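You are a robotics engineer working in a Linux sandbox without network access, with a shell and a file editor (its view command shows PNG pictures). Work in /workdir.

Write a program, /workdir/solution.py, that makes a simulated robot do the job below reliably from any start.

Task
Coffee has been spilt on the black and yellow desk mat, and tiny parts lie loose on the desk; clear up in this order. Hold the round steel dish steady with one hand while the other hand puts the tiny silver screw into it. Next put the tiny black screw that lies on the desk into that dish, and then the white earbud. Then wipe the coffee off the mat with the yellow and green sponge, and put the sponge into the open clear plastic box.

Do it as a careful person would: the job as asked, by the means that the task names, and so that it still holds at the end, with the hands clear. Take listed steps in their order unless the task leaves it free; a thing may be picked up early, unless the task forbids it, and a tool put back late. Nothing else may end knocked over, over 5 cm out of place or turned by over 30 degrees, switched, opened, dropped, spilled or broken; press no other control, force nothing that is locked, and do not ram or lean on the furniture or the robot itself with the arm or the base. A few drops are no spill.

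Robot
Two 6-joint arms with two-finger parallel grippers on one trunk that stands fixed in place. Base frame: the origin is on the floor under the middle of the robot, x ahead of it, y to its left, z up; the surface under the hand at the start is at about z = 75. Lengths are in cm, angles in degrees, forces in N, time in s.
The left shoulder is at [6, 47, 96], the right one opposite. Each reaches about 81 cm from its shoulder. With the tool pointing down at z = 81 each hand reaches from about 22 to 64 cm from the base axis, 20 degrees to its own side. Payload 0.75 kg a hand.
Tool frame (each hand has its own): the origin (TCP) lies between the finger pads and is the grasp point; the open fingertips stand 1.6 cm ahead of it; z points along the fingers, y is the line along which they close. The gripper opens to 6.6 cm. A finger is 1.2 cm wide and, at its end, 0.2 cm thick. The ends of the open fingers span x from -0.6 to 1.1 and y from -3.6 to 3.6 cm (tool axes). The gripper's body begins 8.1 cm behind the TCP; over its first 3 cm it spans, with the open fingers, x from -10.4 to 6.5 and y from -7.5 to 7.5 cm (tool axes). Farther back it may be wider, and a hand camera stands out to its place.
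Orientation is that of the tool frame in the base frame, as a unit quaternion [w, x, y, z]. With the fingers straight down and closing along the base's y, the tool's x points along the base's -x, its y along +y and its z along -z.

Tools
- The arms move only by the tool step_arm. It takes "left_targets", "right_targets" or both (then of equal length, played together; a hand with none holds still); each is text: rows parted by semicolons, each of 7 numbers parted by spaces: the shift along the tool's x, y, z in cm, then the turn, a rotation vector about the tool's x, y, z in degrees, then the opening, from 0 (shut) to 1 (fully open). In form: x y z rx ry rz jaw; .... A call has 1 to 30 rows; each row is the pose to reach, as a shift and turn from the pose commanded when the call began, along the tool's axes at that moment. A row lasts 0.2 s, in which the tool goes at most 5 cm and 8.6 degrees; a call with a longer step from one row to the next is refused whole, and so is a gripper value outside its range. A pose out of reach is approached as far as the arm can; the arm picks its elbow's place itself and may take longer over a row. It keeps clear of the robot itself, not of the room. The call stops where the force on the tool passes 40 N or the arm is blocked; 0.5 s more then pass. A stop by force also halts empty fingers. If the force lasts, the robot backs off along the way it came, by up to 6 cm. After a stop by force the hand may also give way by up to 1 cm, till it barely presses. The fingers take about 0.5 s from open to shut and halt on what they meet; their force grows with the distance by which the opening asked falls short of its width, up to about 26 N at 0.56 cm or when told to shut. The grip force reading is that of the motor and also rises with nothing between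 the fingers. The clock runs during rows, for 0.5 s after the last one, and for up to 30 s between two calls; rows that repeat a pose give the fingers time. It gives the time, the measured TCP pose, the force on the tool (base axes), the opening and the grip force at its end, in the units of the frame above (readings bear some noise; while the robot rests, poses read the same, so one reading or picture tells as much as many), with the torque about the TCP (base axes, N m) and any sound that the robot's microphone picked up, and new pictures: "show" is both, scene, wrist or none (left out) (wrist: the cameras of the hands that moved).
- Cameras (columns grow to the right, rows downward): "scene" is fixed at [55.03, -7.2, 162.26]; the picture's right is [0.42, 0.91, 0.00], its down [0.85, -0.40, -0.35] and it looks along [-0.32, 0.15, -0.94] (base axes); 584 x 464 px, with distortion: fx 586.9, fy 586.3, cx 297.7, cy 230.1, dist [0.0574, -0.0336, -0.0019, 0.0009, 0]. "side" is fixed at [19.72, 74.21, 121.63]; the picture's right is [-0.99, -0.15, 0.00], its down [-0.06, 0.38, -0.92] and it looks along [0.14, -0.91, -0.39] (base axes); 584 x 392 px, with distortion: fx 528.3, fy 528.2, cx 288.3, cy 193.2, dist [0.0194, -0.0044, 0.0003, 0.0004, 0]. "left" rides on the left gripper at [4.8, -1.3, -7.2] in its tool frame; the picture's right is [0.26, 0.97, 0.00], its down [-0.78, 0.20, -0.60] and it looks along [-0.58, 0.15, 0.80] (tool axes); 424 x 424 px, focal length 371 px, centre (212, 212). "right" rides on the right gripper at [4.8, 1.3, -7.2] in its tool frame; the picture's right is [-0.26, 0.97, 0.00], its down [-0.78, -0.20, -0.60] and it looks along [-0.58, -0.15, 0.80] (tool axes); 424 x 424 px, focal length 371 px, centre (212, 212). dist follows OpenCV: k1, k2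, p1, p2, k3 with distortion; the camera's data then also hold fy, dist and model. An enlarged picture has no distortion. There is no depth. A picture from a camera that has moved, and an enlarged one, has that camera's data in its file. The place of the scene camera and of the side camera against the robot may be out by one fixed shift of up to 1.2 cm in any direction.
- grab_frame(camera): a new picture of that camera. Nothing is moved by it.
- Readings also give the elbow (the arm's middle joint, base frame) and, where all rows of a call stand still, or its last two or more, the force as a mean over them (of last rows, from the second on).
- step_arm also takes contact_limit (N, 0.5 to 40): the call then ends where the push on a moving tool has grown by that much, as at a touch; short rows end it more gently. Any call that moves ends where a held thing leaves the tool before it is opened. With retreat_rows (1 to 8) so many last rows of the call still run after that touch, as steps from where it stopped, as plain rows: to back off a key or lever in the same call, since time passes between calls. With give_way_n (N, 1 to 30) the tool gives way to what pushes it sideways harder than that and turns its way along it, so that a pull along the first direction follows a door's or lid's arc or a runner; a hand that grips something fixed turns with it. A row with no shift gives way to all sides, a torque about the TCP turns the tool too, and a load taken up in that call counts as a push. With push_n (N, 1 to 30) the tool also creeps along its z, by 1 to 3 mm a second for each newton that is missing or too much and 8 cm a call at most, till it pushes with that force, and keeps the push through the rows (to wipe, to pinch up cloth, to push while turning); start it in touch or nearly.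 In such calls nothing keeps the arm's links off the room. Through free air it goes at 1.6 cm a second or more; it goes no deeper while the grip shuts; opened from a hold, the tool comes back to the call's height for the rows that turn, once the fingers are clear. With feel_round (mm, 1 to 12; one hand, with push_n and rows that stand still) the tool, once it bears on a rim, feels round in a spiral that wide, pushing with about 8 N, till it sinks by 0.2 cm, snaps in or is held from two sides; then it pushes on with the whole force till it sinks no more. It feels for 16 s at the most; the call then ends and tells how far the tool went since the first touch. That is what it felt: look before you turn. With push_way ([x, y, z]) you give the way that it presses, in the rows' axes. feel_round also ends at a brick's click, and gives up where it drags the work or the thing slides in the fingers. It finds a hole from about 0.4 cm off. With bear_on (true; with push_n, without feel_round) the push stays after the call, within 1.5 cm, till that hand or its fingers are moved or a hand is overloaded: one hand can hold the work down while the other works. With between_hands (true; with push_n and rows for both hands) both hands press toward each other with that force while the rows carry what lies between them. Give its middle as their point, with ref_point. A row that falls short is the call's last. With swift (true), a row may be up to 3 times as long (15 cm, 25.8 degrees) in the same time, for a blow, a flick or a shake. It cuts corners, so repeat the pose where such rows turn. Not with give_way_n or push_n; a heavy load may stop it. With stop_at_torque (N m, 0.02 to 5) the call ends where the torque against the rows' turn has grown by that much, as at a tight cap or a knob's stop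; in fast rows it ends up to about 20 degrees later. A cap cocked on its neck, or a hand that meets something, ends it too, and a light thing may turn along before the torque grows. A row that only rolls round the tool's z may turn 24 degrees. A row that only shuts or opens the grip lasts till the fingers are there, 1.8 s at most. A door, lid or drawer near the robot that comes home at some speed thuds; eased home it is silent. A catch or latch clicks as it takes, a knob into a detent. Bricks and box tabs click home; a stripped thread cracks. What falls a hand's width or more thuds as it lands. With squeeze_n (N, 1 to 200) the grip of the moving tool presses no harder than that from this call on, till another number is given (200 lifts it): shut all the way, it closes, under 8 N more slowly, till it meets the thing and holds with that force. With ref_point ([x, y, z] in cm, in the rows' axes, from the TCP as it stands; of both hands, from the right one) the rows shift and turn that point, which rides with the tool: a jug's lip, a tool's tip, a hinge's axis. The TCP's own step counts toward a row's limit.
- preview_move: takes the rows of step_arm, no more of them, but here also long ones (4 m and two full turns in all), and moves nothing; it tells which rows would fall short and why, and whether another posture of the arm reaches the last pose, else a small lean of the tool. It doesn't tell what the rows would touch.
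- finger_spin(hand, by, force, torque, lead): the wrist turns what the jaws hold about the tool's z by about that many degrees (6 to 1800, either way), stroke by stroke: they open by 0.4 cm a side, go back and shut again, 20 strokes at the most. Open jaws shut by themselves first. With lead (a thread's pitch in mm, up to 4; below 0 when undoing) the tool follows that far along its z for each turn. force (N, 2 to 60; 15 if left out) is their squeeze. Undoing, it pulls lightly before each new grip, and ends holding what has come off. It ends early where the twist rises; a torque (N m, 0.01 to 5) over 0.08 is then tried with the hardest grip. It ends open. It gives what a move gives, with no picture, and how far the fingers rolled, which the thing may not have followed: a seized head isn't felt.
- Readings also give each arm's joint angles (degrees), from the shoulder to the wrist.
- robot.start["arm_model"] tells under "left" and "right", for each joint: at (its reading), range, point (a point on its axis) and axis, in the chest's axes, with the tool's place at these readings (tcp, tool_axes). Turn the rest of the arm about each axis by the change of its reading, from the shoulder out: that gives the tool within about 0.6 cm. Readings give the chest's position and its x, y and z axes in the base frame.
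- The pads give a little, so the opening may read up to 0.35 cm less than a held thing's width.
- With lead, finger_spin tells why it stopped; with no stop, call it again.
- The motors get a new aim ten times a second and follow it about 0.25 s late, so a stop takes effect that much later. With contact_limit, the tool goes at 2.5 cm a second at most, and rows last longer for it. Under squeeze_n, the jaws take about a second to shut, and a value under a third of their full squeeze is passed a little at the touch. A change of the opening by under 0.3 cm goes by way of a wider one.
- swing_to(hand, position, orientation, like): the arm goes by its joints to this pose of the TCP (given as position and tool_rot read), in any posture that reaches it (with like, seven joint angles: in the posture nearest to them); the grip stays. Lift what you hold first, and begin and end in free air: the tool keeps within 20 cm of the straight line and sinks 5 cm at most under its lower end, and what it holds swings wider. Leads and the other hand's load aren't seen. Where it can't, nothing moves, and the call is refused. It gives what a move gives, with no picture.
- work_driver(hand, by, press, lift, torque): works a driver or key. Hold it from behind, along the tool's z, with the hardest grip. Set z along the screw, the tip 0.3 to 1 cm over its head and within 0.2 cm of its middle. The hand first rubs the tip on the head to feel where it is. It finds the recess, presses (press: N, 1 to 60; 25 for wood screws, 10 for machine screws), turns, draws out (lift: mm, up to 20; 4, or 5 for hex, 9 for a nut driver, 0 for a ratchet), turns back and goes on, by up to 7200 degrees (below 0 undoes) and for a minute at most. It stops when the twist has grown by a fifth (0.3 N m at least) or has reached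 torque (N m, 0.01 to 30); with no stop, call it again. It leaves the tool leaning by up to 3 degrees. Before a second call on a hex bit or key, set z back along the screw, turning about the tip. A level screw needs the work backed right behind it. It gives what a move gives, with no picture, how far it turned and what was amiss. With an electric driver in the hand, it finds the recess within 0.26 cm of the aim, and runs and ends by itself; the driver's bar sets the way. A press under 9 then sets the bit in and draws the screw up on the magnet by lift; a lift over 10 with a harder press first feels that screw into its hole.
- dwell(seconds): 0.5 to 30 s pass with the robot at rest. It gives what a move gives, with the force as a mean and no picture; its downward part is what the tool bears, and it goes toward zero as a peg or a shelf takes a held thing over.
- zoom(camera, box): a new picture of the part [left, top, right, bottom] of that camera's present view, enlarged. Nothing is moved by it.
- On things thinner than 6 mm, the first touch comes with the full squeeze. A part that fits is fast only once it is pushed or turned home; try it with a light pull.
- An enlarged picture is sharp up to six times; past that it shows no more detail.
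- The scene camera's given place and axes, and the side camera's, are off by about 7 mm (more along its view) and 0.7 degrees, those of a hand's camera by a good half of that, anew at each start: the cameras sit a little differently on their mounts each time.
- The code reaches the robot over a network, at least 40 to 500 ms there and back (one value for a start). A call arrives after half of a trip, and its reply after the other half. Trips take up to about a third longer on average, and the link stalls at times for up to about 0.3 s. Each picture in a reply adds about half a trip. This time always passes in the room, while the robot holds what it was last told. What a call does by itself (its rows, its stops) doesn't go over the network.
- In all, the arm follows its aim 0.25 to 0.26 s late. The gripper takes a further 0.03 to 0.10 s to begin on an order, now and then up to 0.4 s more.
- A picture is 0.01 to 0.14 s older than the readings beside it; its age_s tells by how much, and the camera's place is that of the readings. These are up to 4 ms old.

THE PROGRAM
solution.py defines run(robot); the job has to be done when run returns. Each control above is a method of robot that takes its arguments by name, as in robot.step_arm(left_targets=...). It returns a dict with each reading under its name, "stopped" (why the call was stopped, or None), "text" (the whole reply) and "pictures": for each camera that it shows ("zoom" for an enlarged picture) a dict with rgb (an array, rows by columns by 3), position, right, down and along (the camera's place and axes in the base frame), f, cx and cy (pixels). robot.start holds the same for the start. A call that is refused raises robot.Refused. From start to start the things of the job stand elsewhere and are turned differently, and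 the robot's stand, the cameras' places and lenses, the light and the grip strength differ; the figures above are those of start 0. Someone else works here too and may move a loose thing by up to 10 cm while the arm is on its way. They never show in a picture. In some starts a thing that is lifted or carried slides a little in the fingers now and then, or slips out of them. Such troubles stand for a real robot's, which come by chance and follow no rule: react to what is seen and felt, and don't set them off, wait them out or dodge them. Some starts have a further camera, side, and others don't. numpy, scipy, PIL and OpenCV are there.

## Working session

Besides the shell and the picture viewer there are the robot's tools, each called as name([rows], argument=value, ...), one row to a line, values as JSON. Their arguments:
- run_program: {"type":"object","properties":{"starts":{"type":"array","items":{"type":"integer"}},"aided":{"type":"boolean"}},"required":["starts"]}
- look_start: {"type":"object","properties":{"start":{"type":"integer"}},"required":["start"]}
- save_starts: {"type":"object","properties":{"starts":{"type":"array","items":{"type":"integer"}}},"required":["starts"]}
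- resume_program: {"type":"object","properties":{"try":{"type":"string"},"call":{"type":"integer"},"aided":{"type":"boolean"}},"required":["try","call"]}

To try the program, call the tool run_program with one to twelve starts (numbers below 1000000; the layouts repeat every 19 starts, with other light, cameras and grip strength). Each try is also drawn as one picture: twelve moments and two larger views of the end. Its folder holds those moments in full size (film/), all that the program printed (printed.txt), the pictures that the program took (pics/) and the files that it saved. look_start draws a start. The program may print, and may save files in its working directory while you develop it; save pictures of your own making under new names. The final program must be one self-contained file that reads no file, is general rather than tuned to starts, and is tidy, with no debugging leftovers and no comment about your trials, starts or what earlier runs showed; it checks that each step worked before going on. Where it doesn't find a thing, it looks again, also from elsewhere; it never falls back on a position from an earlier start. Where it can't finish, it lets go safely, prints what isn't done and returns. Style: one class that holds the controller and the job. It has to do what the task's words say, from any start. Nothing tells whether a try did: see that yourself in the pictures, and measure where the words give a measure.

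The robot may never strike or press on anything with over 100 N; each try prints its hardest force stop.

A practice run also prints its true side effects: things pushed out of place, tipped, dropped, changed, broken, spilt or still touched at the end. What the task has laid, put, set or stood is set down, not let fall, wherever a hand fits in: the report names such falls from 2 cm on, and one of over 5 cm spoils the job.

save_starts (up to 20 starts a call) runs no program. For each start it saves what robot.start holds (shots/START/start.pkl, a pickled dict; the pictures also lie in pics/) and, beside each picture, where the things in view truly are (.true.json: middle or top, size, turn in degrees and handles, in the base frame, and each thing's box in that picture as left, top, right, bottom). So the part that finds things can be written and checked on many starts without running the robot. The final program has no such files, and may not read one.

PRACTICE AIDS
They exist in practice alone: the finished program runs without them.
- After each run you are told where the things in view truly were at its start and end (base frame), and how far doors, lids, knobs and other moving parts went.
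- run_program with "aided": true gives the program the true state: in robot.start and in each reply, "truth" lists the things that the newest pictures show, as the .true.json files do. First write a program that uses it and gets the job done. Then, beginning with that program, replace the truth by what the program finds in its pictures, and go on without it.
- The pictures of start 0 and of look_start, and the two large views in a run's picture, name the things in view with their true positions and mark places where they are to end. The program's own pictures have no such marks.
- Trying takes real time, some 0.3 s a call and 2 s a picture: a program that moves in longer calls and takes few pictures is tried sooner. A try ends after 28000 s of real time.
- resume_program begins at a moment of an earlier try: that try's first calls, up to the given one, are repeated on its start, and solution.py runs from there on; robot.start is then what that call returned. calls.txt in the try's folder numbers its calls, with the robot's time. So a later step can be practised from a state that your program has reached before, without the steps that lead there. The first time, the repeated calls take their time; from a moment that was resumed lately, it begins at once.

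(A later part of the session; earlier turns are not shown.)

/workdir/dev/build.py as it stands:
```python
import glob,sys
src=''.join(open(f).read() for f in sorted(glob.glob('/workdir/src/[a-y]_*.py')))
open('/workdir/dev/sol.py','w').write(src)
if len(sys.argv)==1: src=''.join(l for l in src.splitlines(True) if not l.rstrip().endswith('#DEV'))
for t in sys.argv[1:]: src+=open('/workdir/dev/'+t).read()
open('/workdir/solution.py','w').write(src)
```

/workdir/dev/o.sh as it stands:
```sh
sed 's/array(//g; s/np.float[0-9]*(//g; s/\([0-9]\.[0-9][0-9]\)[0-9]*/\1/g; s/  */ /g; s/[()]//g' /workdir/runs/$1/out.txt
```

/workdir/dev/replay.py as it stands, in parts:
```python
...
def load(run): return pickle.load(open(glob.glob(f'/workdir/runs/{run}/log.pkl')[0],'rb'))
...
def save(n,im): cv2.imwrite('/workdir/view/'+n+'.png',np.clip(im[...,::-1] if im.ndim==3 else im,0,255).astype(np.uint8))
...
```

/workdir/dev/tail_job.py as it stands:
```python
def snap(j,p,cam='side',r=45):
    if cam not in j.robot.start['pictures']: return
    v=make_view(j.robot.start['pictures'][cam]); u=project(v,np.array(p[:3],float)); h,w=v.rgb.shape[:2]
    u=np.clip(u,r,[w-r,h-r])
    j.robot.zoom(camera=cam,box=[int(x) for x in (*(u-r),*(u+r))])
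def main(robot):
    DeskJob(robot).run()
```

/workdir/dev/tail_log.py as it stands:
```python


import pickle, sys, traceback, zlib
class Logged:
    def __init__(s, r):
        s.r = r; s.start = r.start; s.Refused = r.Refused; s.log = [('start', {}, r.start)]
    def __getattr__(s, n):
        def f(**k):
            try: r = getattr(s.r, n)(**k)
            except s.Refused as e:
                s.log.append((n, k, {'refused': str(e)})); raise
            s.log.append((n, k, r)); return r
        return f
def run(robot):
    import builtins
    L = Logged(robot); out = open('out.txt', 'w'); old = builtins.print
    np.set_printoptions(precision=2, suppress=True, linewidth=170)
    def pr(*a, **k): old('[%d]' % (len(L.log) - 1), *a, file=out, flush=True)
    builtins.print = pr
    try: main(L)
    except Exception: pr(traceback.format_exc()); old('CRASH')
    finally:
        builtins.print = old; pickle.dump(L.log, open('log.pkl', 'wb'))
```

View /workdir/view/b.png

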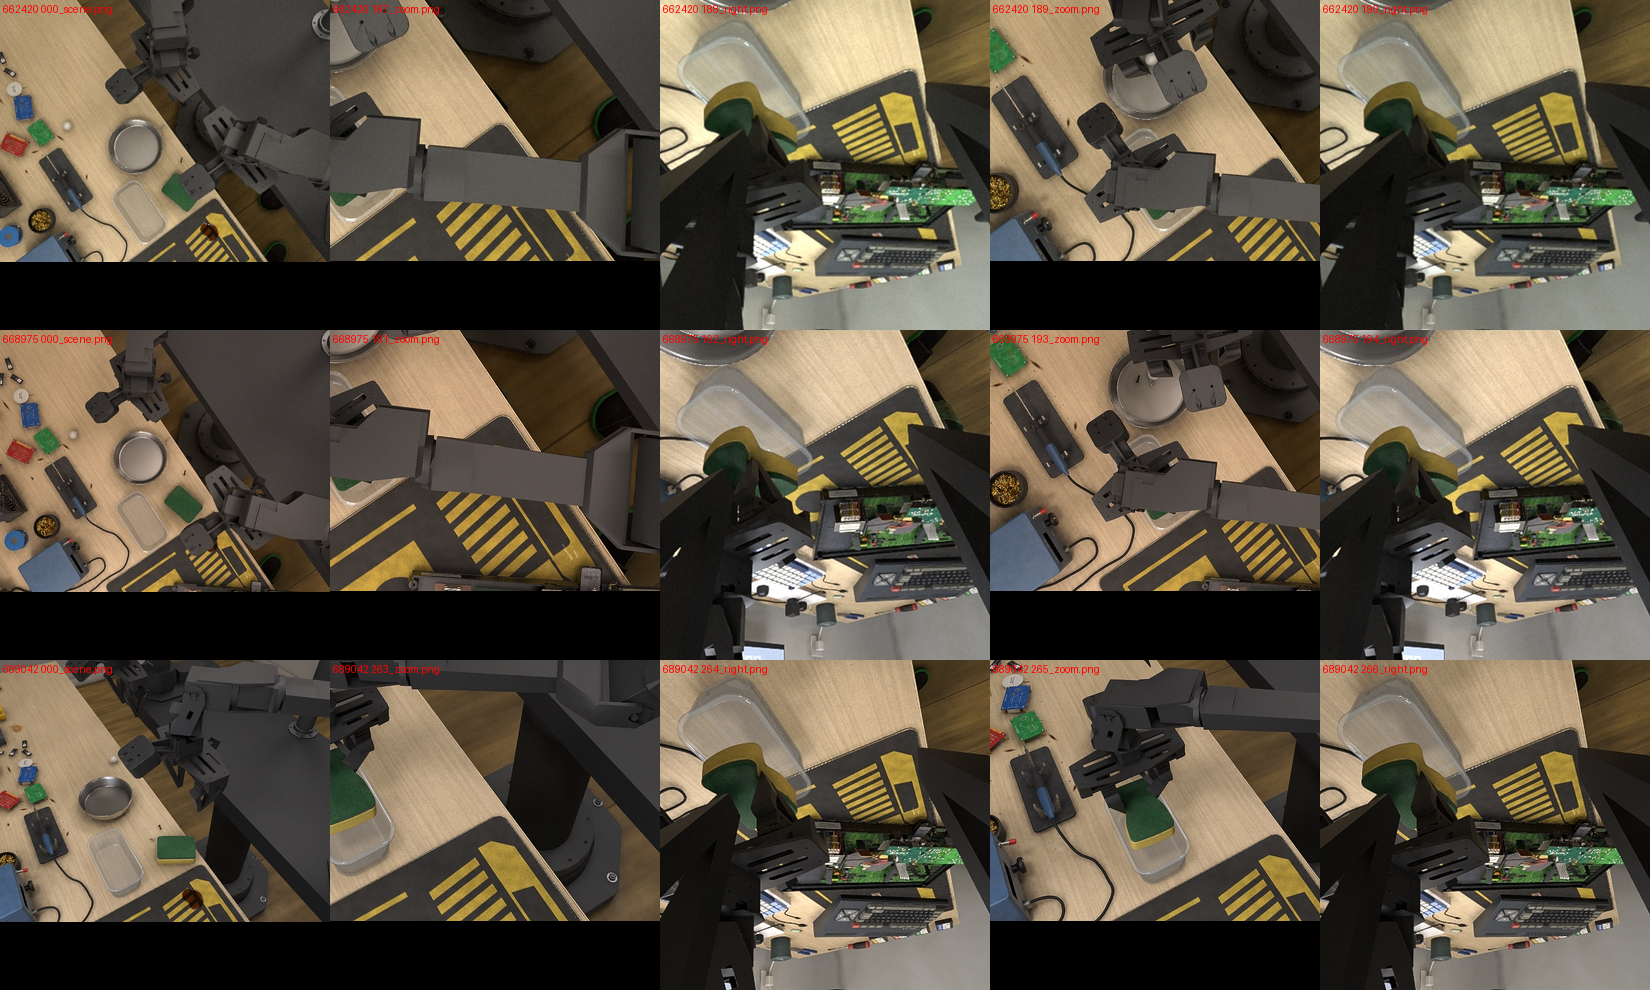

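```bash
cd /workdir; python3 - <<'E'
import glob
from PIL import Image,ImageDraw
def sheet(rows,out,S=400):
    W=Image.new('RGB',(S*max(map(len,rows)),S*len(rows)))
    for i,r in enumerate(rows):
        for j,f in enumerate(r):
            m=Image.open(f).convert('RGB'); m.thumbnail((S,S),Image.LANCZOS)
            ImageDraw.Draw(m).text((3,3),f.split('start')[-1].replace('/pics/',' '),fill='red'); W.paste(m,(S*j,S*i))
    W.save(out)
R=lambda s,*n:[f'runs/{s}/pics/{x}.png' for x in n]
sheet([R('044_start499435','111_zoom','120_left','194_zoom','202_right'),R('044_start743809','110_zoom','118_left','189_zoom','197_left'),R('045_start689042','138_zoom','146_right','216_zoom','224_right')],'view/b.png')
E
```

```text
(no output)
```

View /workdir/view/b.png

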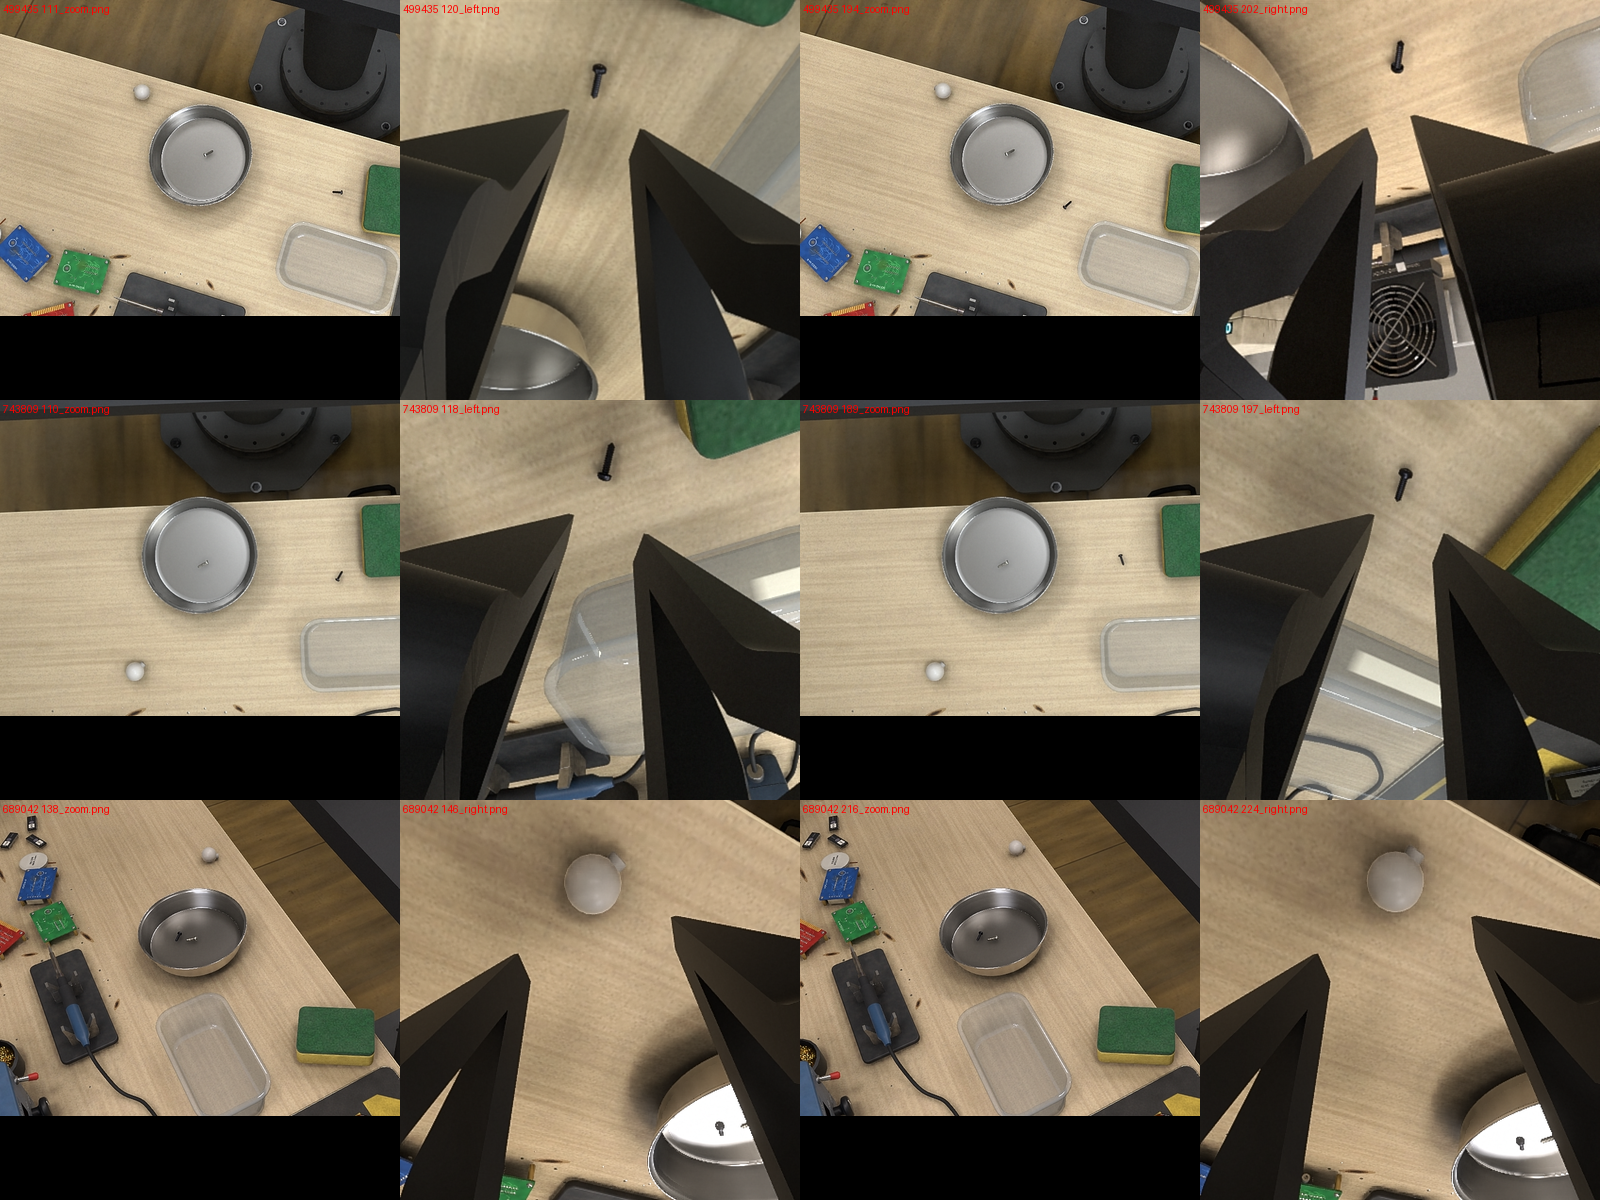

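```bash
cd /workdir/dev; python3 build.py tail_log.py tail_job.py; echo built
```

```text
built
```

run_program(starts=[689042,743809], aided=true)

```text
start 689042: the program ran to its end; ended at 376 s after 174 calls; force stops 0; side effects: none; picture: runs/046_start689042/film.png
truly, at the start (base frame, cm): steel parts dish middle [43.9, -9.6, 77.1], turned -146.0 degrees; case screw middle [38.4, 7.6, 75.3], turned -45.0 degrees; parts dish top [43.9, -9.6, 76.4], turned -146.0 degrees; case screw middle [34.7, 5.3, 75.3], turned 81.0 degrees; earbud middle [34.9, -25.6, 76.1], turned -151.0 degrees; sponge middle [35.1, 14.2, 76.6]; screw tub top [50.0, 11.0, 75.4], turned -90.0 degrees; parts box middle [50.0, 11.0, 78.0], turned -90.0 degrees; video adapter cover middle [34.3, 42.9, 77.6], turned -37.0 degrees; soldering iron middle [62.2, -7.8, 78.8], turned -90.0 degrees; opened home computer middle [45.3, 51.0, 78.9], turned -37.0 degrees; iron stand middle [62.2, -8.2, 77.3], turned -90.0 degrees; circuit board middle [60.6, -23.2, 76.0], turned -86.0 degrees; soldering station switch middle [68.7, 4.6, 82.0], turned to -0.0 degrees (shut 0.0, open 44.0); temperature dial middle [68.8, 6.6, 78.1], turned to 0.0 degrees (shut 0.0, open 270.0); iron cord middle [69.7, 15.1, 75.5]
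truly, at the end (base frame, cm): steel parts dish middle [44.0, -9.6, 77.1], turned -147.0 degrees; case screw middle [44.5, -9.6, 76.7], turned -11.0 degrees; parts dish top [44.0, -9.6, 76.4], turned -147.0 degrees; case screw middle [45.9, -11.1, 76.7], turned 50.0 degrees; earbud middle [41.7, -11.5, 77.5], turned -145.0 degrees; sponge middle [50.0, 10.5, 77.0]; screw tub top [50.0, 11.0, 75.4], turned -90.0 degrees; video adapter cover middle [34.3, 42.9, 77.6], turned -37.0 degrees; opened home computer middle [45.3, 51.0, 78.9], turned -37.0 degrees; desk mat middle [49.9, 65.0, 75.1], turned -90.0 degrees; memory chip middle [57.9, -48.9, 75.3], turned -102.0 degrees; memory chip middle [58.4, -43.8, 75.3], turned -66.0 degrees; solder wick middle [59.5, -38.5, 75.4], turned -115.0 degrees; memory chip middle [62.2, -46.2, 75.3], turned -128.0 degrees; circuit board middle [60.6, -32.2, 76.0], turned -114.0 degrees
truly, parts that move: soldering station switch turns from 0 (shut) to 44 (open) degrees: -0 at the start, -0 to -0 on the way, -0 at the end; temperature dial turns from 0 (shut) to 270 (open) degrees: 0 at the start, 0 to 0 on the way, 0 at the end; right key slides from 0 (shut) to 4 (open) mm: -0 at the start, -0 to -0 on the way, -0 at the end; down key slides from 0 (shut) to 4 (open) mm: -0 at the start, -0 to -0 on the way, -0 at the end; left key slides from 0 (shut) to 4 (open) mm: -0 at the start, -0 to -0 on the way, -0 at the end; fume fan switch turns from 0 (shut) to 44 (open) degrees: -0 at the start, -0 to -0 on the way, -0 at the end; second ctrl key slides from 0 (shut) to 4 (open) mm: -0 at the start, -0 to -0 on the way, -0 at the end

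start 743809: the program ran to its end; ended at 364 s after 174 calls; force stops 0; side effects: none; picture: runs/046_start743809/film.png
truly, at the start (base frame, cm): steel parts dish middle [37.6, -4.4, 77.1], turned -110.0 degrees; case screw middle [31.6, 10.7, 75.3], turned -83.0 degrees; parts dish top [37.6, -4.4, 76.4], turned -110.0 degrees; case screw middle [40.5, 13.6, 75.3], turned 147.0 degrees; earbud middle [51.7, -13.8, 76.1], turned -177.0 degrees; sponge middle [36.0, 20.0, 76.6]; screw tub top [50.0, 16.0, 75.4], turned -90.0 degrees; parts box middle [50.0, 16.0, 78.0], turned -90.0 degrees; video adapter cover middle [34.3, 47.9, 77.6], turned -37.0 degrees; opened home computer middle [45.3, 56.0, 78.9], turned -37.0 degrees; soldering iron middle [62.2, -2.8, 78.8], turned -90.0 degrees; circuit board middle [60.6, -18.2, 76.0], turned -86.0 degrees; iron stand middle [62.2, -3.3, 77.3], turned -90.0 degrees
truly, at the end (base frame, cm): steel parts dish middle [36.9, -4.6, 77.1], turned -103.0 degrees; case screw middle [37.9, -4.9, 76.7], turned -49.0 degrees; parts dish top [36.9, -4.6, 76.4], turned -103.0 degrees; case screw middle [36.5, -1.8, 76.7], turned 148.0 degrees; earbud middle [35.1, -6.6, 77.5], turned -177.0 degrees; sponge middle [49.9, 15.2, 77.0]; screw tub top [50.0, 16.0, 75.4], turned -90.0 degrees; video adapter cover middle [34.3, 47.9, 77.6], turned -37.0 degrees; opened home computer middle [45.3, 56.0, 78.9], turned -37.0 degrees; memory chip middle [57.9, -43.9, 75.3], turned -102.0 degrees; memory chip middle [58.4, -38.8, 75.3], turned -66.0 degrees; desk mat middle [49.9, 70.0, 75.1], turned -90.0 degrees; memory chip middle [62.2, -41.2, 75.3], turned -128.0 degrees; solder wick middle [59.4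, -33.6, 75.4], turned -115.0 degrees
truly, parts that move: soldering station switch turns from 0 (shut) to 44 (open) degrees: -0 at the start, -0 to -0 on the way, -0 at the end; temperature dial turns from 0 (shut) to 270 (open) degrees: 0 at the start, 0 to 0 on the way, 0 at the end; right key slides from 0 (shut) to 4 (open) mm: -0 at the start, -0 to -0 on the way, -0 at the end
```

```bash
cd /workdir/dev; cp ../cache/final_044.py ../solution.py; for r in 046_start689042 046_start743809; do sh o.sh $r | cut -c1-200 | grep -av "carry\|follow"; echo; done
```

```text
[59] chart {'dish': [44.09, -9.76], 1, 0.74, 'box': [50.28, 10.84], 89, 0.68, 'sponge': [35.44, 14.15], 150, 0.89, 'earbud': [ 35.05, -25.76], 0, 3.53, 'black screw': [35.01, 5.18], 260, 8.22, 'silver
[61] plan silver screw left [ 38.44 7.8 75. 0. 0. -47.41] 2.0 [ 44.09 -9.76 77.4 -14. 28. -17.41] [ 47.54 -15.74 78.06 10. -17.32 30. ] 2.3
[68] dish [-0.11 0.09 -0.07 0.05 -0.11 0.27] 0.33 5.1
[71] seen [ 0.08, -0.04], -1, 0.80, -0.03
[73] touch [-0.11 0.04 0.03 0.18 -0.2 0.11]
[75] gripped [-0.09 -0.08 0.05 -0.09 0.04 -0.11] 0.55 7.5
[88] clutter 0.16 2.37
[92] plan black screw right [34.94 4.7 75.11 -4. -4. 80.21] 2.0 [ 45.92 -11.6 76.75 0. 0. 50.21] None 1.0
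[92] watch [ 45.16 15.56 104.48 3.47 19.7 -100. ]
[98] seen [ 0.07, -0.01], 4, 1.08, -1.44
[100] touch [ 0.09 0.15 0.13 -0.21 -0.33 0.37]
[102] gripped [ 0.28 0.34 0.09 -0.34 -0.72 0.13] 0.55 10.4
[114] clutter 2.36 5.16
[118] plan earbud right [ 35.05 -25.76 75.45 0. 0. 40. ] 4.4 [ 42.25 -11.6 76.75 0. 0. 40. ] None 0.4
[118] watch [ 35.27 1.97 93.42 -10. 17.32 -60. ]
[124] seen [0.15, 0.03], 0, 0.91, 0.0
[127] gripped [ 0.02 0.07 0.03 -0.01 -0.26 -0.12] 2.27 9.6
[139] clutter 5.18 10.22
[141] watch [ 37.93 -1.03 101.12 -3.47 -19.7 80. ]
[145] seen [-0.11, -0. ], -1, 0.89, 0.0
[145] room 0.91 1.08
[162] cover [1.0, 1.0]
[162] coffee False
[167] let go [-0.04 0.02 -0.06 0.03 0.29 -0.18] 6.6
[172] boxed [ 0.07, -0.64], -1, 0.71
[174] The desk is cleared.

[58] chart {'dish': [37.65, -4.46], 1, 0.77, 'box': [50.07, 15.94], 90, 0.73, 'sponge': [36.12, 19.99], 0, 0.88, 'earbud': [ 51.81, -13.85], 0, 3.03, 'black screw': [40.58, 13.58], -34, 7.13, 'silver 
[60] plan silver screw left [ 31.66 11.17 75. 0. 0. -78.53] 2.0 [ 37.65 -4.46 77.32 0. 28. -48.53] [ 37.65 -11.37 78.06 0. -20. 0. ] 1.6
[67] dish [-0.04 -0.01 0.05 -0.12 -0.02 -0.31] 0.31 8.5
[70] seen [ 0.06, -0.07], -5, 0.96, -0.01
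[72] touch [ 0.04 -0. 0.02 -0.01 0.15 -0.27]
[74] gripped [ 0.13 0.02 0.01 -0.26 0.22 0.05] 0.59 7.7
[87] clutter 0.0 1.10
[91] plan black screw left [ 41.02 13.29 75.08 -4. 0. -34.2 ] 2.0 [ 36.91 -2.06 76.89 -7. 0. -34.2 ] None 0.7
[91] watch [ 30.13 -17.43 93.45 -6.84 -18.79 70. ]
[97] seen [ 0.02, -0.01], 364, 1.22, -1.59
[99] touch [-0.05 -0.05 0.04 -0.17 -0.06 -0.27]
[101] gripped [ 0.03 -0.33 -0. -0.03 0.38 -0.41] 0.55 8.6
[114] clutter 1.11 3.67
[118] plan earbud right [ 51.81 -13.85 75.45 0. 0. 40. ] 4.4 [35.07 -6.49 76.75 0. 0. 40. ] None 0.4
[118] watch [ 35.11 9.17 93.2 0. 20. -90. ]
[124] seen [0.03, 0.06], 0, 0.92, 0.0
[127] gripped [-0.17 -0.12 -0.26 0.16 0.08 0.17] 2.61 13.4
[139] clutter 3.68 8.58
[141] watch [ 33.83 4.71 100.8 -6.84 -18.79 70. ]
[145] seen [-0.05, 0. ], 0, 0.86, 0.0
[145] room 0.90 1.09
[162] cover [0.0, 1.0]
[162] coffee False
[167] let go [ 0.04 -0.02 0.11 -0.09 0.3 -0.27] 6.59
[172] boxed [-0.05, -0.97], 1, 0.78
[174] The desk is cleared.
```

```bash
cd /workdir; sed -n 114,128p runs/045_start689042/calls.txt; echo; sed -n 88,102p runs/044_start743809/calls.txt; cat > solution.py <<'E'
def run(robot):
    s = robot.start
    print(s["text"][:900])
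    for cam in ("left", "right"):
        r = robot.grab_frame(camera=cam)
        print(cam, [(t["name"], t.get("centre") or t.get("middle")) for t in r.get("truth", []) if "screw" in t["name"] or "earbud" in t["name"]])
E
```

```text
114 257.6 s step_arm
115 260.0 s step_arm
116 260.0 s zoom
117 260.2 s grab_frame
118 260.4 s grab_frame
119 262.8 s step_arm
120 264.8 s step_arm
121 268.4 s step_arm
122 274.3 s step_arm
123 277.3 s step_arm
124 281.7 s step_arm
125 284.7 s step_arm
126 285.8 s dwell
127 285.9 s grab_frame
128 291.1 s step_arm

88 186.0 s zoom
89 190.8 s step_arm
90 196.0 s step_arm
91 198.3 s step_arm
92 198.4 s zoom
93 198.4 s grab_frame
94 198.6 s grab_frame
95 201.2 s step_arm
96 203.1 s step_arm
97 210.3 s step_arm
98 213.3 s step_arm
99 218.8 s step_arm
100 223.4 s step_arm
101 226.3 s step_arm
102 227.4 s dwell
```

resume_program(try="045_start689042", call=120, aided=true)

```text
start 689042: the program ran to its end; ended at 265 s after 2 calls; force stops 0; side effects: sponge was laid on the spill, not wiped over it; picture: runs/047_start689042/film.png
truly, at the start (base frame, cm): steel parts dish middle [43.9, -9.6, 77.1], turned -146.0 degrees; case screw middle [38.4, 7.6, 75.3], turned -45.0 degrees; parts dish top [43.9, -9.6, 76.4], turned -146.0 degrees; case screw middle [34.7, 5.3, 75.3], turned 81.0 degrees; earbud middle [34.9, -25.6, 76.1], turned -151.0 degrees; sponge middle [35.1, 14.2, 76.6]; screw tub top [50.0, 11.0, 75.4], turned -90.0 degrees; parts box middle [50.0, 11.0, 78.0], turned -90.0 degrees; video adapter cover middle [34.3, 42.9, 77.6], turned -37.0 degrees; soldering iron middle [62.2, -7.8, 78.8], turned -90.0 degrees; opened home computer middle [45.3, 51.0, 78.9], turned -37.0 degrees;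 iron stand middle [62.2, -8.2, 77.3], turned -90.0 degrees; circuit board middle [60.6, -23.2, 76.0], turned -86.0 degrees; soldering station switch middle [68.7, 4.6, 82.0], turned to -0.0 degrees (shut 0.0, open 44.0); temperature dial middle [68.8, 6.6, 78.1], turned to 0.0 degrees (shut 0.0, open 270.0); iron cord middle [69.7, 15.1, 75.5]
truly, at the end (base frame, cm): steel parts dish middle [44.0, -9.6, 77.1], turned -148.0 degrees; case screw middle [44.5, -9.7, 76.7], turned -14.0 degrees; parts dish top [44.0, -9.6, 76.4], turned -148.0 degrees; case screw middle [46.0, -11.1, 76.7], turned 46.0 degrees; earbud middle [34.9, -25.6, 76.1], turned -151.0 degrees; sponge middle [35.1, 14.1, 76.6]; screw tub top [50.0, 11.0, 75.4], turned -90.0 degrees; parts box middle [50.0, 11.0, 78.0], turned -90.0 degrees; circuit board middle [60.6, -23.2, 76.0], turned -86.0 degrees; circuit board middle [60.6, -32.2, 76.0], turned -114.0 degrees; solder wick middle [59.5, -38.5, 75.4], turned -115.0 degrees; memory chip middle [58.4, -43.8, 75.3], turned -66.0 degrees; iron stand middle [62.2, -8.2, 77.3], turned -90.0 degrees; soldering iron middle [62.2, -7.8, 78.8], turned -90.0 degrees; memory chip middle [57.9, -48.9, 75.3], turned -102.0 degrees; circuit board middle [68.4, -24.6, 76.0], turned -59.0 degrees
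truly, parts that move: soldering station switch turns from 0 (shut) to 44 (open) degrees: -0 at the start, -0 to -0 on the way, -0 at the end; temperature dial turns from 0 (shut) to 270 (open) degrees: 0 at the start, 0 to 0 on the way, 0 at the end; right key slides from 0 (shut) to 4 (open) mm: -0 at the start, -0 to -0 on the way, -0 at the end; down key slides from 0 (shut) to 4 (open) mm: -0 at the start, -0 to -0 on the way, -0 at the end; left key slides from 0 (shut) to 4 (open) mm: -0 at the start, -0 to -0 on the way, -0 at the end; fume fan switch turns from 0 (shut) to 44 (open) degrees: -0 at the start, -0 to -0 on the way, -0 at the end; fan rotor turns from 0 (shut) to 360 (open) degrees: 0 at the start, 0 to 0 on the way, 0 at the end
time_s: 264.8
left_position: [35.27, 2.75, 94.07]
left_tool_rot: [0.128, 0.468, 0.869, -0.099]
left_force: [-3.5, 6.6, 0.6]
left_torque: [-0.01, 0.06, 0.06]
left_grip_width: 6.55
left_grasp_force: 0.0
left_joint angles: [55.2, 24.4, 0.0, 80.7, 4.1, 56.6, -3.2]
left_elbow: [16.21, 32.4, 120.81]
right_position: [35.45, -25.38, 76.77]
right_tool_rot: [0.0, -0.335, 0.942, -0.005]
right_force: [3.0, 0.9, 5.0]
right_torque: [-0.28, 0.24, 0.05]
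right_grip_width: 4.38
right_grasp_force: 0.0
right_joint angles: [36.6, 25.5, 0.0, 116.9, -0.9, 37.8, -1.9]
right_elbow: [20.7, -36.11, 120.51]
right joints allow a turn about the tool's z of: [170.0, -170.0]
chest position: [-0.01, 0.0, 96.01]
chest axes: [[1.0, 0.0, 0.0], [0.0, 1.0, 0.0], [0.0, 0.0, 1.0]]
left [('case screw', [44.5, -9.7, 76.7]), ('case screw', [46.0, -11.1, 76.7]), ('earbud', [34.9, -25.6, 76.1]), ('screw tub', None)]
right [('case screw', [44.5, -9.7, 76.7]), ('case screw', [46.0, -11.1, 76.7]), ('earbud', [34.9, -25.6, 76.1]), ('screw tub', None)]
```

resume_program(try="044_start743809", call=96, aided=true)

```text
start 743809: the program ran to its end; ended at 203 s after 2 calls; force stops 0; side effects: sponge was laid on the spill, not wiped over it; picture: runs/048_start743809/film.png
truly, at the start (base frame, cm): steel parts dish middle [37.6, -4.4, 77.1], turned -110.0 degrees; case screw middle [31.6, 10.7, 75.3], turned -83.0 degrees; parts dish top [37.6, -4.4, 76.4], turned -110.0 degrees; case screw middle [40.5, 13.6, 75.3], turned 147.0 degrees; earbud middle [51.7, -13.8, 76.1], turned -177.0 degrees; sponge middle [36.0, 20.0, 76.6]; screw tub top [50.0, 16.0, 75.4], turned -90.0 degrees; parts box middle [50.0, 16.0, 78.0], turned -90.0 degrees; video adapter cover middle [34.3, 47.9, 77.6], turned -37.0 degrees; opened home computer middle [45.3, 56.0, 78.9], turned -37.0 degrees; soldering iron middle [62.2, -2.8, 78.8], turned -90.0 degrees; circuit board middle [60.6, -18.2, 76.0], turned -86.0 degrees; iron stand middle [62.2, -3.3, 77.3], turned -90.0 degrees
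truly, at the end (base frame, cm): steel parts dish middle [36.9, -4.6, 77.1], turned -104.0 degrees; case screw middle [38.2, -4.4, 76.6], turned -60.0 degrees; parts dish top [36.9, -4.6, 76.4], turned -104.0 degrees; case screw middle [40.5, 13.6, 75.3], turned 147.0 degrees; earbud middle [51.7, -13.8, 76.1], turned -177.0 degrees; sponge middle [36.0, 20.0, 76.6]; screw tub top [50.0, 16.0, 75.4], turned -90.0 degrees; parts box middle [50.0, 16.0, 78.0], turned -90.0 degrees; soldering iron middle [62.2, -2.8, 78.8], turned -90.0 degrees; iron stand middle [62.2, -3.3, 77.3], turned -90.0 degrees; temperature dial middle [68.8, 11.6, 78.1], turned to 0.0 degrees (shut 0.0, open 270.0); soldering station switch middle [68.7, 9.6, 82.0], turned to -0.0 degrees (shut 0.0, open 44.0); iron cord middle [69.7, 20.1, 75.5]; brass wool pot middle [73.0, 2.5, 76.7], turned -90.0 degrees; soldering station middle [76.0, 13.8, 79.9], turned -90.0 degrees; video adapter cover middle [34.3, 47.9, 77.6], turned -37.0 degrees
truly, parts that move: soldering station switch turns from 0 (shut) to 44 (open) degrees: -0 at the start, -0 to -0 on the way, -0 at the end; temperature dial turns from 0 (shut) to 270 (open) degrees: 0 at the start, 0 to 0 on the way, 0 at the end; right key slides from 0 (shut) to 4 (open) mm: -0 at the start, -0 to -0 on the way, -0 at the end
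time_s: 203.1
left_position: [41.03, 13.32, 76.67]
left_tool_rot: [0.03, 0.294, 0.955, 0.006]
left_force: [-7.2, 5.8, 11.5]
left_torque: [0.32, 0.39, -0.07]
left_grip_width: 1.99
left_grasp_force: 0.1
left_joint angles: [44.8, 40.3, 0.0, 87.5, -2.9, 49.5, 12.3]
left_elbow: [23.01, 30.12, 115.0]
right_position: [27.87, -16.17, 94.67]
right_tool_rot: [0.138, -0.476, 0.864, 0.09]
right_force: [-3.6, -5.3, 1.4]
right_torque: [-0.1, 0.11, -0.02]
right_grip_width: 6.55
right_grasp_force: 0.0
right_joint angles: [53.1, -3.3, 0.0, 118.4, 4.0, 46.3, -7.0]
right_elbow: [8.5, -43.6, 126.3]
left joints allow a turn about the tool's z of: [180.0, -160.0]
chest position: [-0.01, -0.01, 96.0]
chest axes: [[1.0, 0.0, 0.0002], [0.0, 1.0, 0.0], [-0.0002, 0.0, 1.0]]
left [('case screw', [38.2, -4.4, 76.6]), ('case screw', [40.5, 13.6, 75.3]), ('earbud', [51.7, -13.8, 76.1]), ('screw tub', None)]
right [('case screw', [38.2, -4.4, 76.6]), ('case screw', [40.5, 13.6, 75.3]), ('earbud', [51.7, -13.8, 76.1]), ('screw tub', None)]
```

resume_program(try="045_start689042", call=121, aided=true)

```text
start 689042: the program ran to its end; ended at 269 s after 2 calls; force stops 0; side effects: sponge was laid on the spill, not wiped over it; picture: runs/049_start689042/film.png
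truly, at the start (base frame, cm): steel parts dish middle [43.9, -9.6, 77.1], turned -146.0 degrees; case screw middle [38.4, 7.6, 75.3], turned -45.0 degrees; parts dish top [43.9, -9.6, 76.4], turned -146.0 degrees; case screw middle [34.7, 5.3, 75.3], turned 81.0 degrees; earbud middle [34.9, -25.6, 76.1], turned -151.0 degrees; sponge middle [35.1, 14.2, 76.6]; screw tub top [50.0, 11.0, 75.4], turned -90.0 degrees; parts box middle [50.0, 11.0, 78.0], turned -90.0 degrees; video adapter cover middle [34.3, 42.9, 77.6], turned -37.0 degrees; soldering iron middle [62.2, -7.8, 78.8], turned -90.0 degrees; opened home computer middle [45.3, 51.0, 78.9], turned -37.0 degrees; iron stand middle [62.2, -8.2, 77.3], turned -90.0 degrees; circuit board middle [60.6, -23.2, 76.0], turned -86.0 degrees; soldering station switch middle [68.7, 4.6, 82.0], turned to -0.0 degrees (shut 0.0, open 44.0); temperature dial middle [68.8, 6.6, 78.1], turned to 0.0 degrees (shut 0.0, open 270.0); iron cord middle [69.7, 15.1, 75.5]
truly, at the end (base frame, cm): steel parts dish middle [44.0, -9.6, 77.1], turned -148.0 degrees; case screw middle [44.5, -9.7, 76.7], turned -14.0 degrees; parts dish top [44.0, -9.6, 76.4], turned -148.0 degrees; case screw middle [46.0, -11.1, 76.7], turned 46.0 degrees; earbud middle [33.4, -26.7, 76.1], turned -138.0 degrees; sponge middle [35.1, 14.1, 76.6]; screw tub top [50.0, 11.0, 75.4], turned -90.0 degrees; parts box middle [50.0, 11.0, 78.0], turned -90.0 degrees; circuit board middle [60.6, -23.2, 76.0], turned -86.0 degrees; circuit board middle [60.6, -32.2, 76.0], turned -114.0 degrees; solder wick middle [59.5, -38.5, 75.4], turned -115.0 degrees; memory chip middle [58.4, -43.8, 75.3], turned -66.0 degrees; iron stand middle [62.2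, -8.2, 77.3], turned -90.0 degrees; soldering iron middle [62.2, -7.8, 78.8], turned -90.0 degrees; memory chip middle [57.9, -48.9, 75.3], turned -102.0 degrees; circuit board middle [68.4, -24.6, 76.0], turned -59.0 degrees
truly, parts that move: soldering station switch turns from 0 (shut) to 44 (open) degrees: -0 at the start, -0 to -0 on the way, -0 at the end; temperature dial turns from 0 (shut) to 270 (open) degrees: 0 at the start, 0 to 0 on the way, 0 at the end
time_s: 268.4
left_position: [35.27, 2.73, 94.05]
left_tool_rot: [0.128, 0.468, 0.869, -0.099]
left_force: [-2.8, 5.5, 0.8]
left_mean force: [-3.1, 5.34, 0.87]
left_torque: [-0.03, 0.07, 0.04]
left_grip_width: 6.55
left_grasp_force: 0.1
left_joint angles: [55.2, 24.5, 0.0, 80.7, 4.1, 56.6, -3.2]
left_elbow: [16.2, 32.31, 120.8]
right_position: [35.55, -25.28, 76.76]
right_tool_rot: [0.005, -0.336, 0.942, -0.003]
right_force: [6.3, 4.1, -5.2]
right_mean force: [6.43, 5.08, -4.73]
right_torque: [-0.11, 0.04, 0.08]
right_grip_width: 0.0
right_grasp_force: 6.4
right_joint angles: [36.6, 25.5, 0.0, 117.0, -0.8, 37.2, -2.1]
right_elbow: [20.68, -36.12, 120.52]
right joints allow a turn about the tool's z of: [170.0, -170.0]
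chest position: [-0.01, 0.0, 96.01]
chest axes: [[1.0, 0.0, 0.0], [0.0, 1.0, 0.0], [0.0, 0.0, 1.0]]
left [('case screw', [44.5, -9.7, 76.7]), ('case screw', [46.0, -11.1, 76.7]), ('earbud', [33.4, -26.7, 76.1]), ('screw tub', None)]
right [('case screw', [44.5, -9.7, 76.7]), ('case screw', [46.0, -11.1, 76.7]), ('earbud', [33.4, -26.7, 76.1]), ('screw tub', None)]
```

```bash
cd /workdir; cp cache/final_044.py solution.py; ls runs | tail -4
```

```text
046_start743809
047_start689042
048_start743809
049_start689042
```

```bash
cd /workdir; ls runs/047_start689042/pics runs/048_start743809/pics | grep png | tail -20; python3 - <<'E'
import glob
from PIL import Image,ImageDraw
a=sorted(glob.glob('runs/047_start689042/pics/*right.png'))[-1]
b=sorted(glob.glob('runs/048_start743809/pics/*left.png'))[-1]
c=sorted(glob.glob('runs/047_start689042/pics/*left.png'))[-1]
W=Image.new('RGB',(1800,600))
for i,f in enumerate((a,c,b)): W.paste(Image.open(f).convert('RGB').resize((600,600),Image.LANCZOS),(600*i,0))
W.save('view/b.png')
E
```

```text
150_left.png
151_right.png
122_left.png
123_right.png
```

View /workdir/view/b.png

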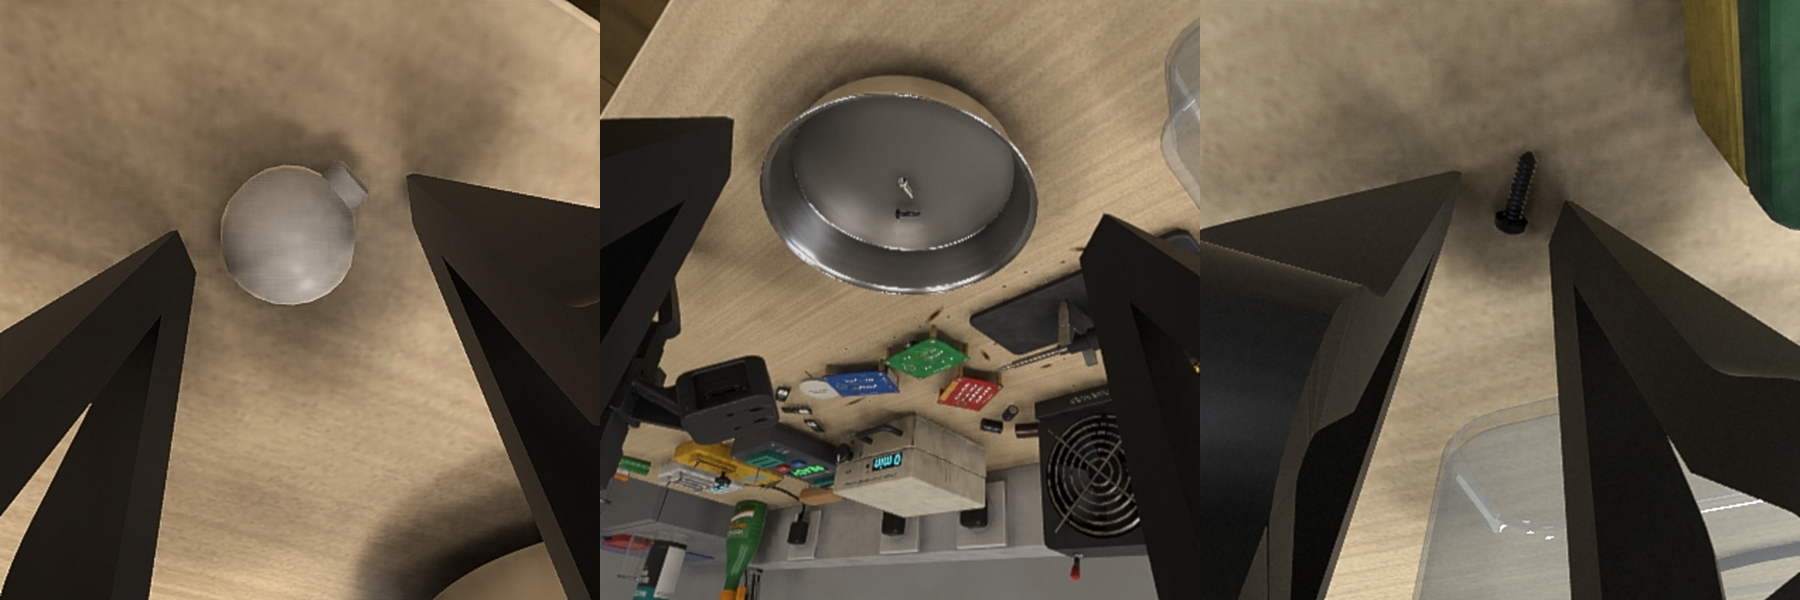

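```bash
cd /workdir/dev; cat replay.py | head -30; cat > q7.py <<'E'
from replay import *
import glob,re,os
from multiprocessing import Pool
from scipy.spatial.transform import Rotation
def one(run):
    try: txt=open(f'/workdir/runs/{run}/out.txt').read(); L=load(run)
    except Exception as e: return []
    out=[]
    for i,(n,k,r) in enumerate(L):
        if n=='step_arm' and k.get('squeeze_n')==12 and 'refused' not in r:
            a='left' if 'left_targets' in k else 'right'
            g=lambda r:next((t for t in r.get('truth') or [] if t['name']=='earbud'),None)
            b,c=g(L[i-1][2]),g(r)
            if not b or not c: continue
            w,x,y,z=r[a+'_tool_rot']; R=Rotation.from_quat([x,y,z,w]).as_matrix()
            d=(np.array(c['centre'])-b['centre'])@R
            h=(np.array(r[a+'_position'])-L[i-1][2][a+'_position'])@R
            yaw=np.degrees(np.arctan2(R[1,0],R[0,0]))
            out.append((round((b['yaw']-yaw+180)%360-180),run,a,d.round(2),h.round(2),round(c['yaw']-b['yaw']),r[a+'_grip_width'],r[a+'_grasp_force']))
    return out
runs=[os.path.basename(r) for r in sorted(glob.glob('/workdir/runs/0[34]*')) if os.path.exists(r+'/log.pkl')]
with Pool(4) as p: rows=sum(p.map(one,runs),[])
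for r in sorted(rows,key=lambda r:r[0]): print(*r)
E
python3 q7.py
```

```text
import pickle,glob,numpy as np,cv2,sys
np.set_printoptions(precision=2,suppress=True,linewidth=190)
def load(run): return pickle.load(open(glob.glob(f'/workdir/runs/{run}/log.pkl')[0],'rb'))
class End(BaseException): pass
class Fake:
    class Refused(Exception): pass
    def __init__(s,L,stop=10**9): s.L=L; s.start=L[0][2]; s.i=0; s.stop=stop
    def __getattr__(s,n):
        def f(**k):
            s.i+=1
            if s.i>=min(len(s.L),s.stop+1) or s.L[s.i][0]!=n: raise End(s.i,n)
            r=s.L[s.i][2]
            if 'refused' in r: raise s.Refused(r['refused'])
            return r
        return f
def module(run):
    import types
    m=types.ModuleType('m'); exec(open(glob.glob(f'/workdir/runs/{run}/solution.py')[0]).read(),m.__dict__); return m
def save(n,im): cv2.imwrite('/workdir/view/'+n+'.png',np.clip(im[...,::-1] if im.ndim==3 else im,0,255).astype(np.uint8))
def mosaic(ims,cols,n='a'):
    ims=[np.dstack([i]*3) if i.ndim==2 else i for i in ims]
    h=max(i.shape[0] for i in ims); w=max(i.shape[1] for i in ims); cols=min(cols,len(ims))
    M=np.zeros((h*((len(ims)+cols-1)//cols),w*cols,3))
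    for k,i in enumerate(ims): M[k//cols*h:k//cols*h+i.shape[0],k%cols*w:k%cols*w+i.shape[1]]=i
    save(n,M)
-157 031_start117 right [-0.06  0.08  0.01] [-0.03  0.02  0.  ] 0 2.25 10.0
-157 037_start107581 right [0. 0. 0.] [ 0.05 -0.03  0.02] 0 2.24 11.4
-155 031_start108 right [-0.06  0.08  0.  ] [-0.02 -0.03 -0.02] 0 2.26 10.8
-154 043_start297762 right [ 0.03  0.28 -0.  ] [-0.03  0.08  0.  ] 0 2.24 12.1
-139 034_start589940 right [-0.   -0.14  0.01] [ 0.01 -0.1   0.03] 1 2.21 9.9
-138 031_start104 right [ 0.    0.14 -0.01] [0.12 0.1  0.18] 0 2.22 9.8
-111 043_start118818 right [-0.06  0.08  0.  ] [-0.09  0.09  0.  ] 0 2.26 10.1
-110 034_start949441 right [ 0.02  0.14 -0.  ] [ 0.    0.06 -0.  ] 1 2.26 11.8
-109 031_start106 right [-0.09  0.3  -0.  ] [-0.07  0.05 -0.03] 1 2.25 11.2
-104 031_start103 right [-0.06  0.07 -0.11] [ 0.   -0.01 -0.13] -1 2.22 10.3
-104 034_start169203 right [-0.07  0.08 -0.  ] [-0.    0.02  0.17] -1 2.22 9.2
-104 043_start105933 right [ 0.01  0.14 -0.01] [-0.03  0.   -0.  ] -1 2.23 9.8
-85 043_start126292 right [ 0.07  0.07 -0.02] [-0.07  0.06  0.01] -1 2.38 10.7
-84 034_start319522 right [ 0.01  0.14 -0.  ] [0.02 0.04 0.02] 0 2.26 9.9
-35 046_start743809 right [ 0.06 -0.08 -0.  ] [0.17 0.02 0.2 ] 0 2.61 13.4
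-10 043_start338986 right [-0.06  0.08 -0.  ] [-0.11  0.14 -0.02] 0 2.58 9.6
-10 046_start689042 right [ 0.16  0.13 -0.  ] [-0.06 -0.   -0.  ] 6 2.27 9.6
20 031_start145 right [0. 0. 0.] [-0.1  -0.02 -0.03] 0 2.24 9.9
20 037_start918320 right [-0.06  0.08  0.  ] [-0.02 -0.04  0.06] 0 2.22 10.0
20 043_start835157 right [ 0.06 -0.08 -0.01] [-0.03 -0.02 -0.03] 0 2.23 9.9
22 034_start80469 right [-0.14  0.02  0.  ] [-0.09 -0.04  0.01] -1 2.23 10.1
40 031_start124 right [0. 0. 0.] [-0.02 -0.07 -0.08] 1 2.24 9.1
40 034_start148723 right [ 0.01  0.14 -0.  ] [ 0.01  0.03 -0.01] 1 2.23 9.6
40 043_start574532 right [0. 0. 0.] [-0.09 -0.03 -0.01] 1 2.22 9.4
41 031_start105 right [ 0.01  0.14 -0.  ] [ 0.1  -0.02 -0.03] 1 2.23 12.3
46 037_start451484 right [0. 0. 0.] [-0.06  0.    0.02] 0 2.23 11.6
46 043_start853657 right [ 0.03 -0.14 -0.  ] [-0.11 -0.08  0.01] 0 2.21 9.8
47 034_start561600 right [0. 0. 0.] [ 0.02  0.04 -0.01] 0 2.25 10.1
47 042_start1043 right [0. 0. 0.] [-0.07  0.    0.04] -1 2.24 11.9
47 043_start126614 right [-0.07 -0.21  0.01] [-0.08 -0.11 -0.03] -1 2.23 9.9
66 031_start109 right [0.08 0.06 0.01] [0.08 0.   0.1 ] 0 2.25 9.7
96 042_start660954 right [-0.08 -0.06  0.  ] [-0.03 -0.01  0.  ] 0 2.26 9.8
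97 037_start72315 right [0. 0. 0.] [0. 0. 0.] 0 2.27 9.9
97 043_start696313 right [0. 0. 0.] [-0.01 -0.02  0.01] 0 2.26 11.4
110 034_start710657 right [ 0.34 -0.23 -0.02] [ 0.07 -0.25  0.04] -20 2.28 11.4
116 034_start618807 right [ 0.42 -0.07  0.  ] [ 0.01 -0.14 -0.01] -14 2.22 9.7
118 031_start110 right [-0.12  0.16  0.01] [ 0.05  0.01 -0.03] -1 2.52 10.7
157 034_start813240 right [0.04 0.45 0.01] [ 0.02  0.11 -0.02] 1 2.63 10.8
160 037_start115943 right [0. 0. 0.] [-0.08 -0.07  0.01] 0 2.62 9.7
160 042_start1031 right [0. 0. 0.] [-0.1  -0.05 -0.02] 0 2.61 9.8
160 043_start545286 right [ 0.01  0.14 -0.  ] [0.02 0.02 0.01] 1 2.61 9.3
163 036_start148723 left [0. 0. 0.] [-0.    0.02 -0.09] 0 3.61 7.2
177 043_start752516 right [ 0.09  0.2  -0.  ] [-0.03 -0.    0.06] 2 2.52 10.1
```

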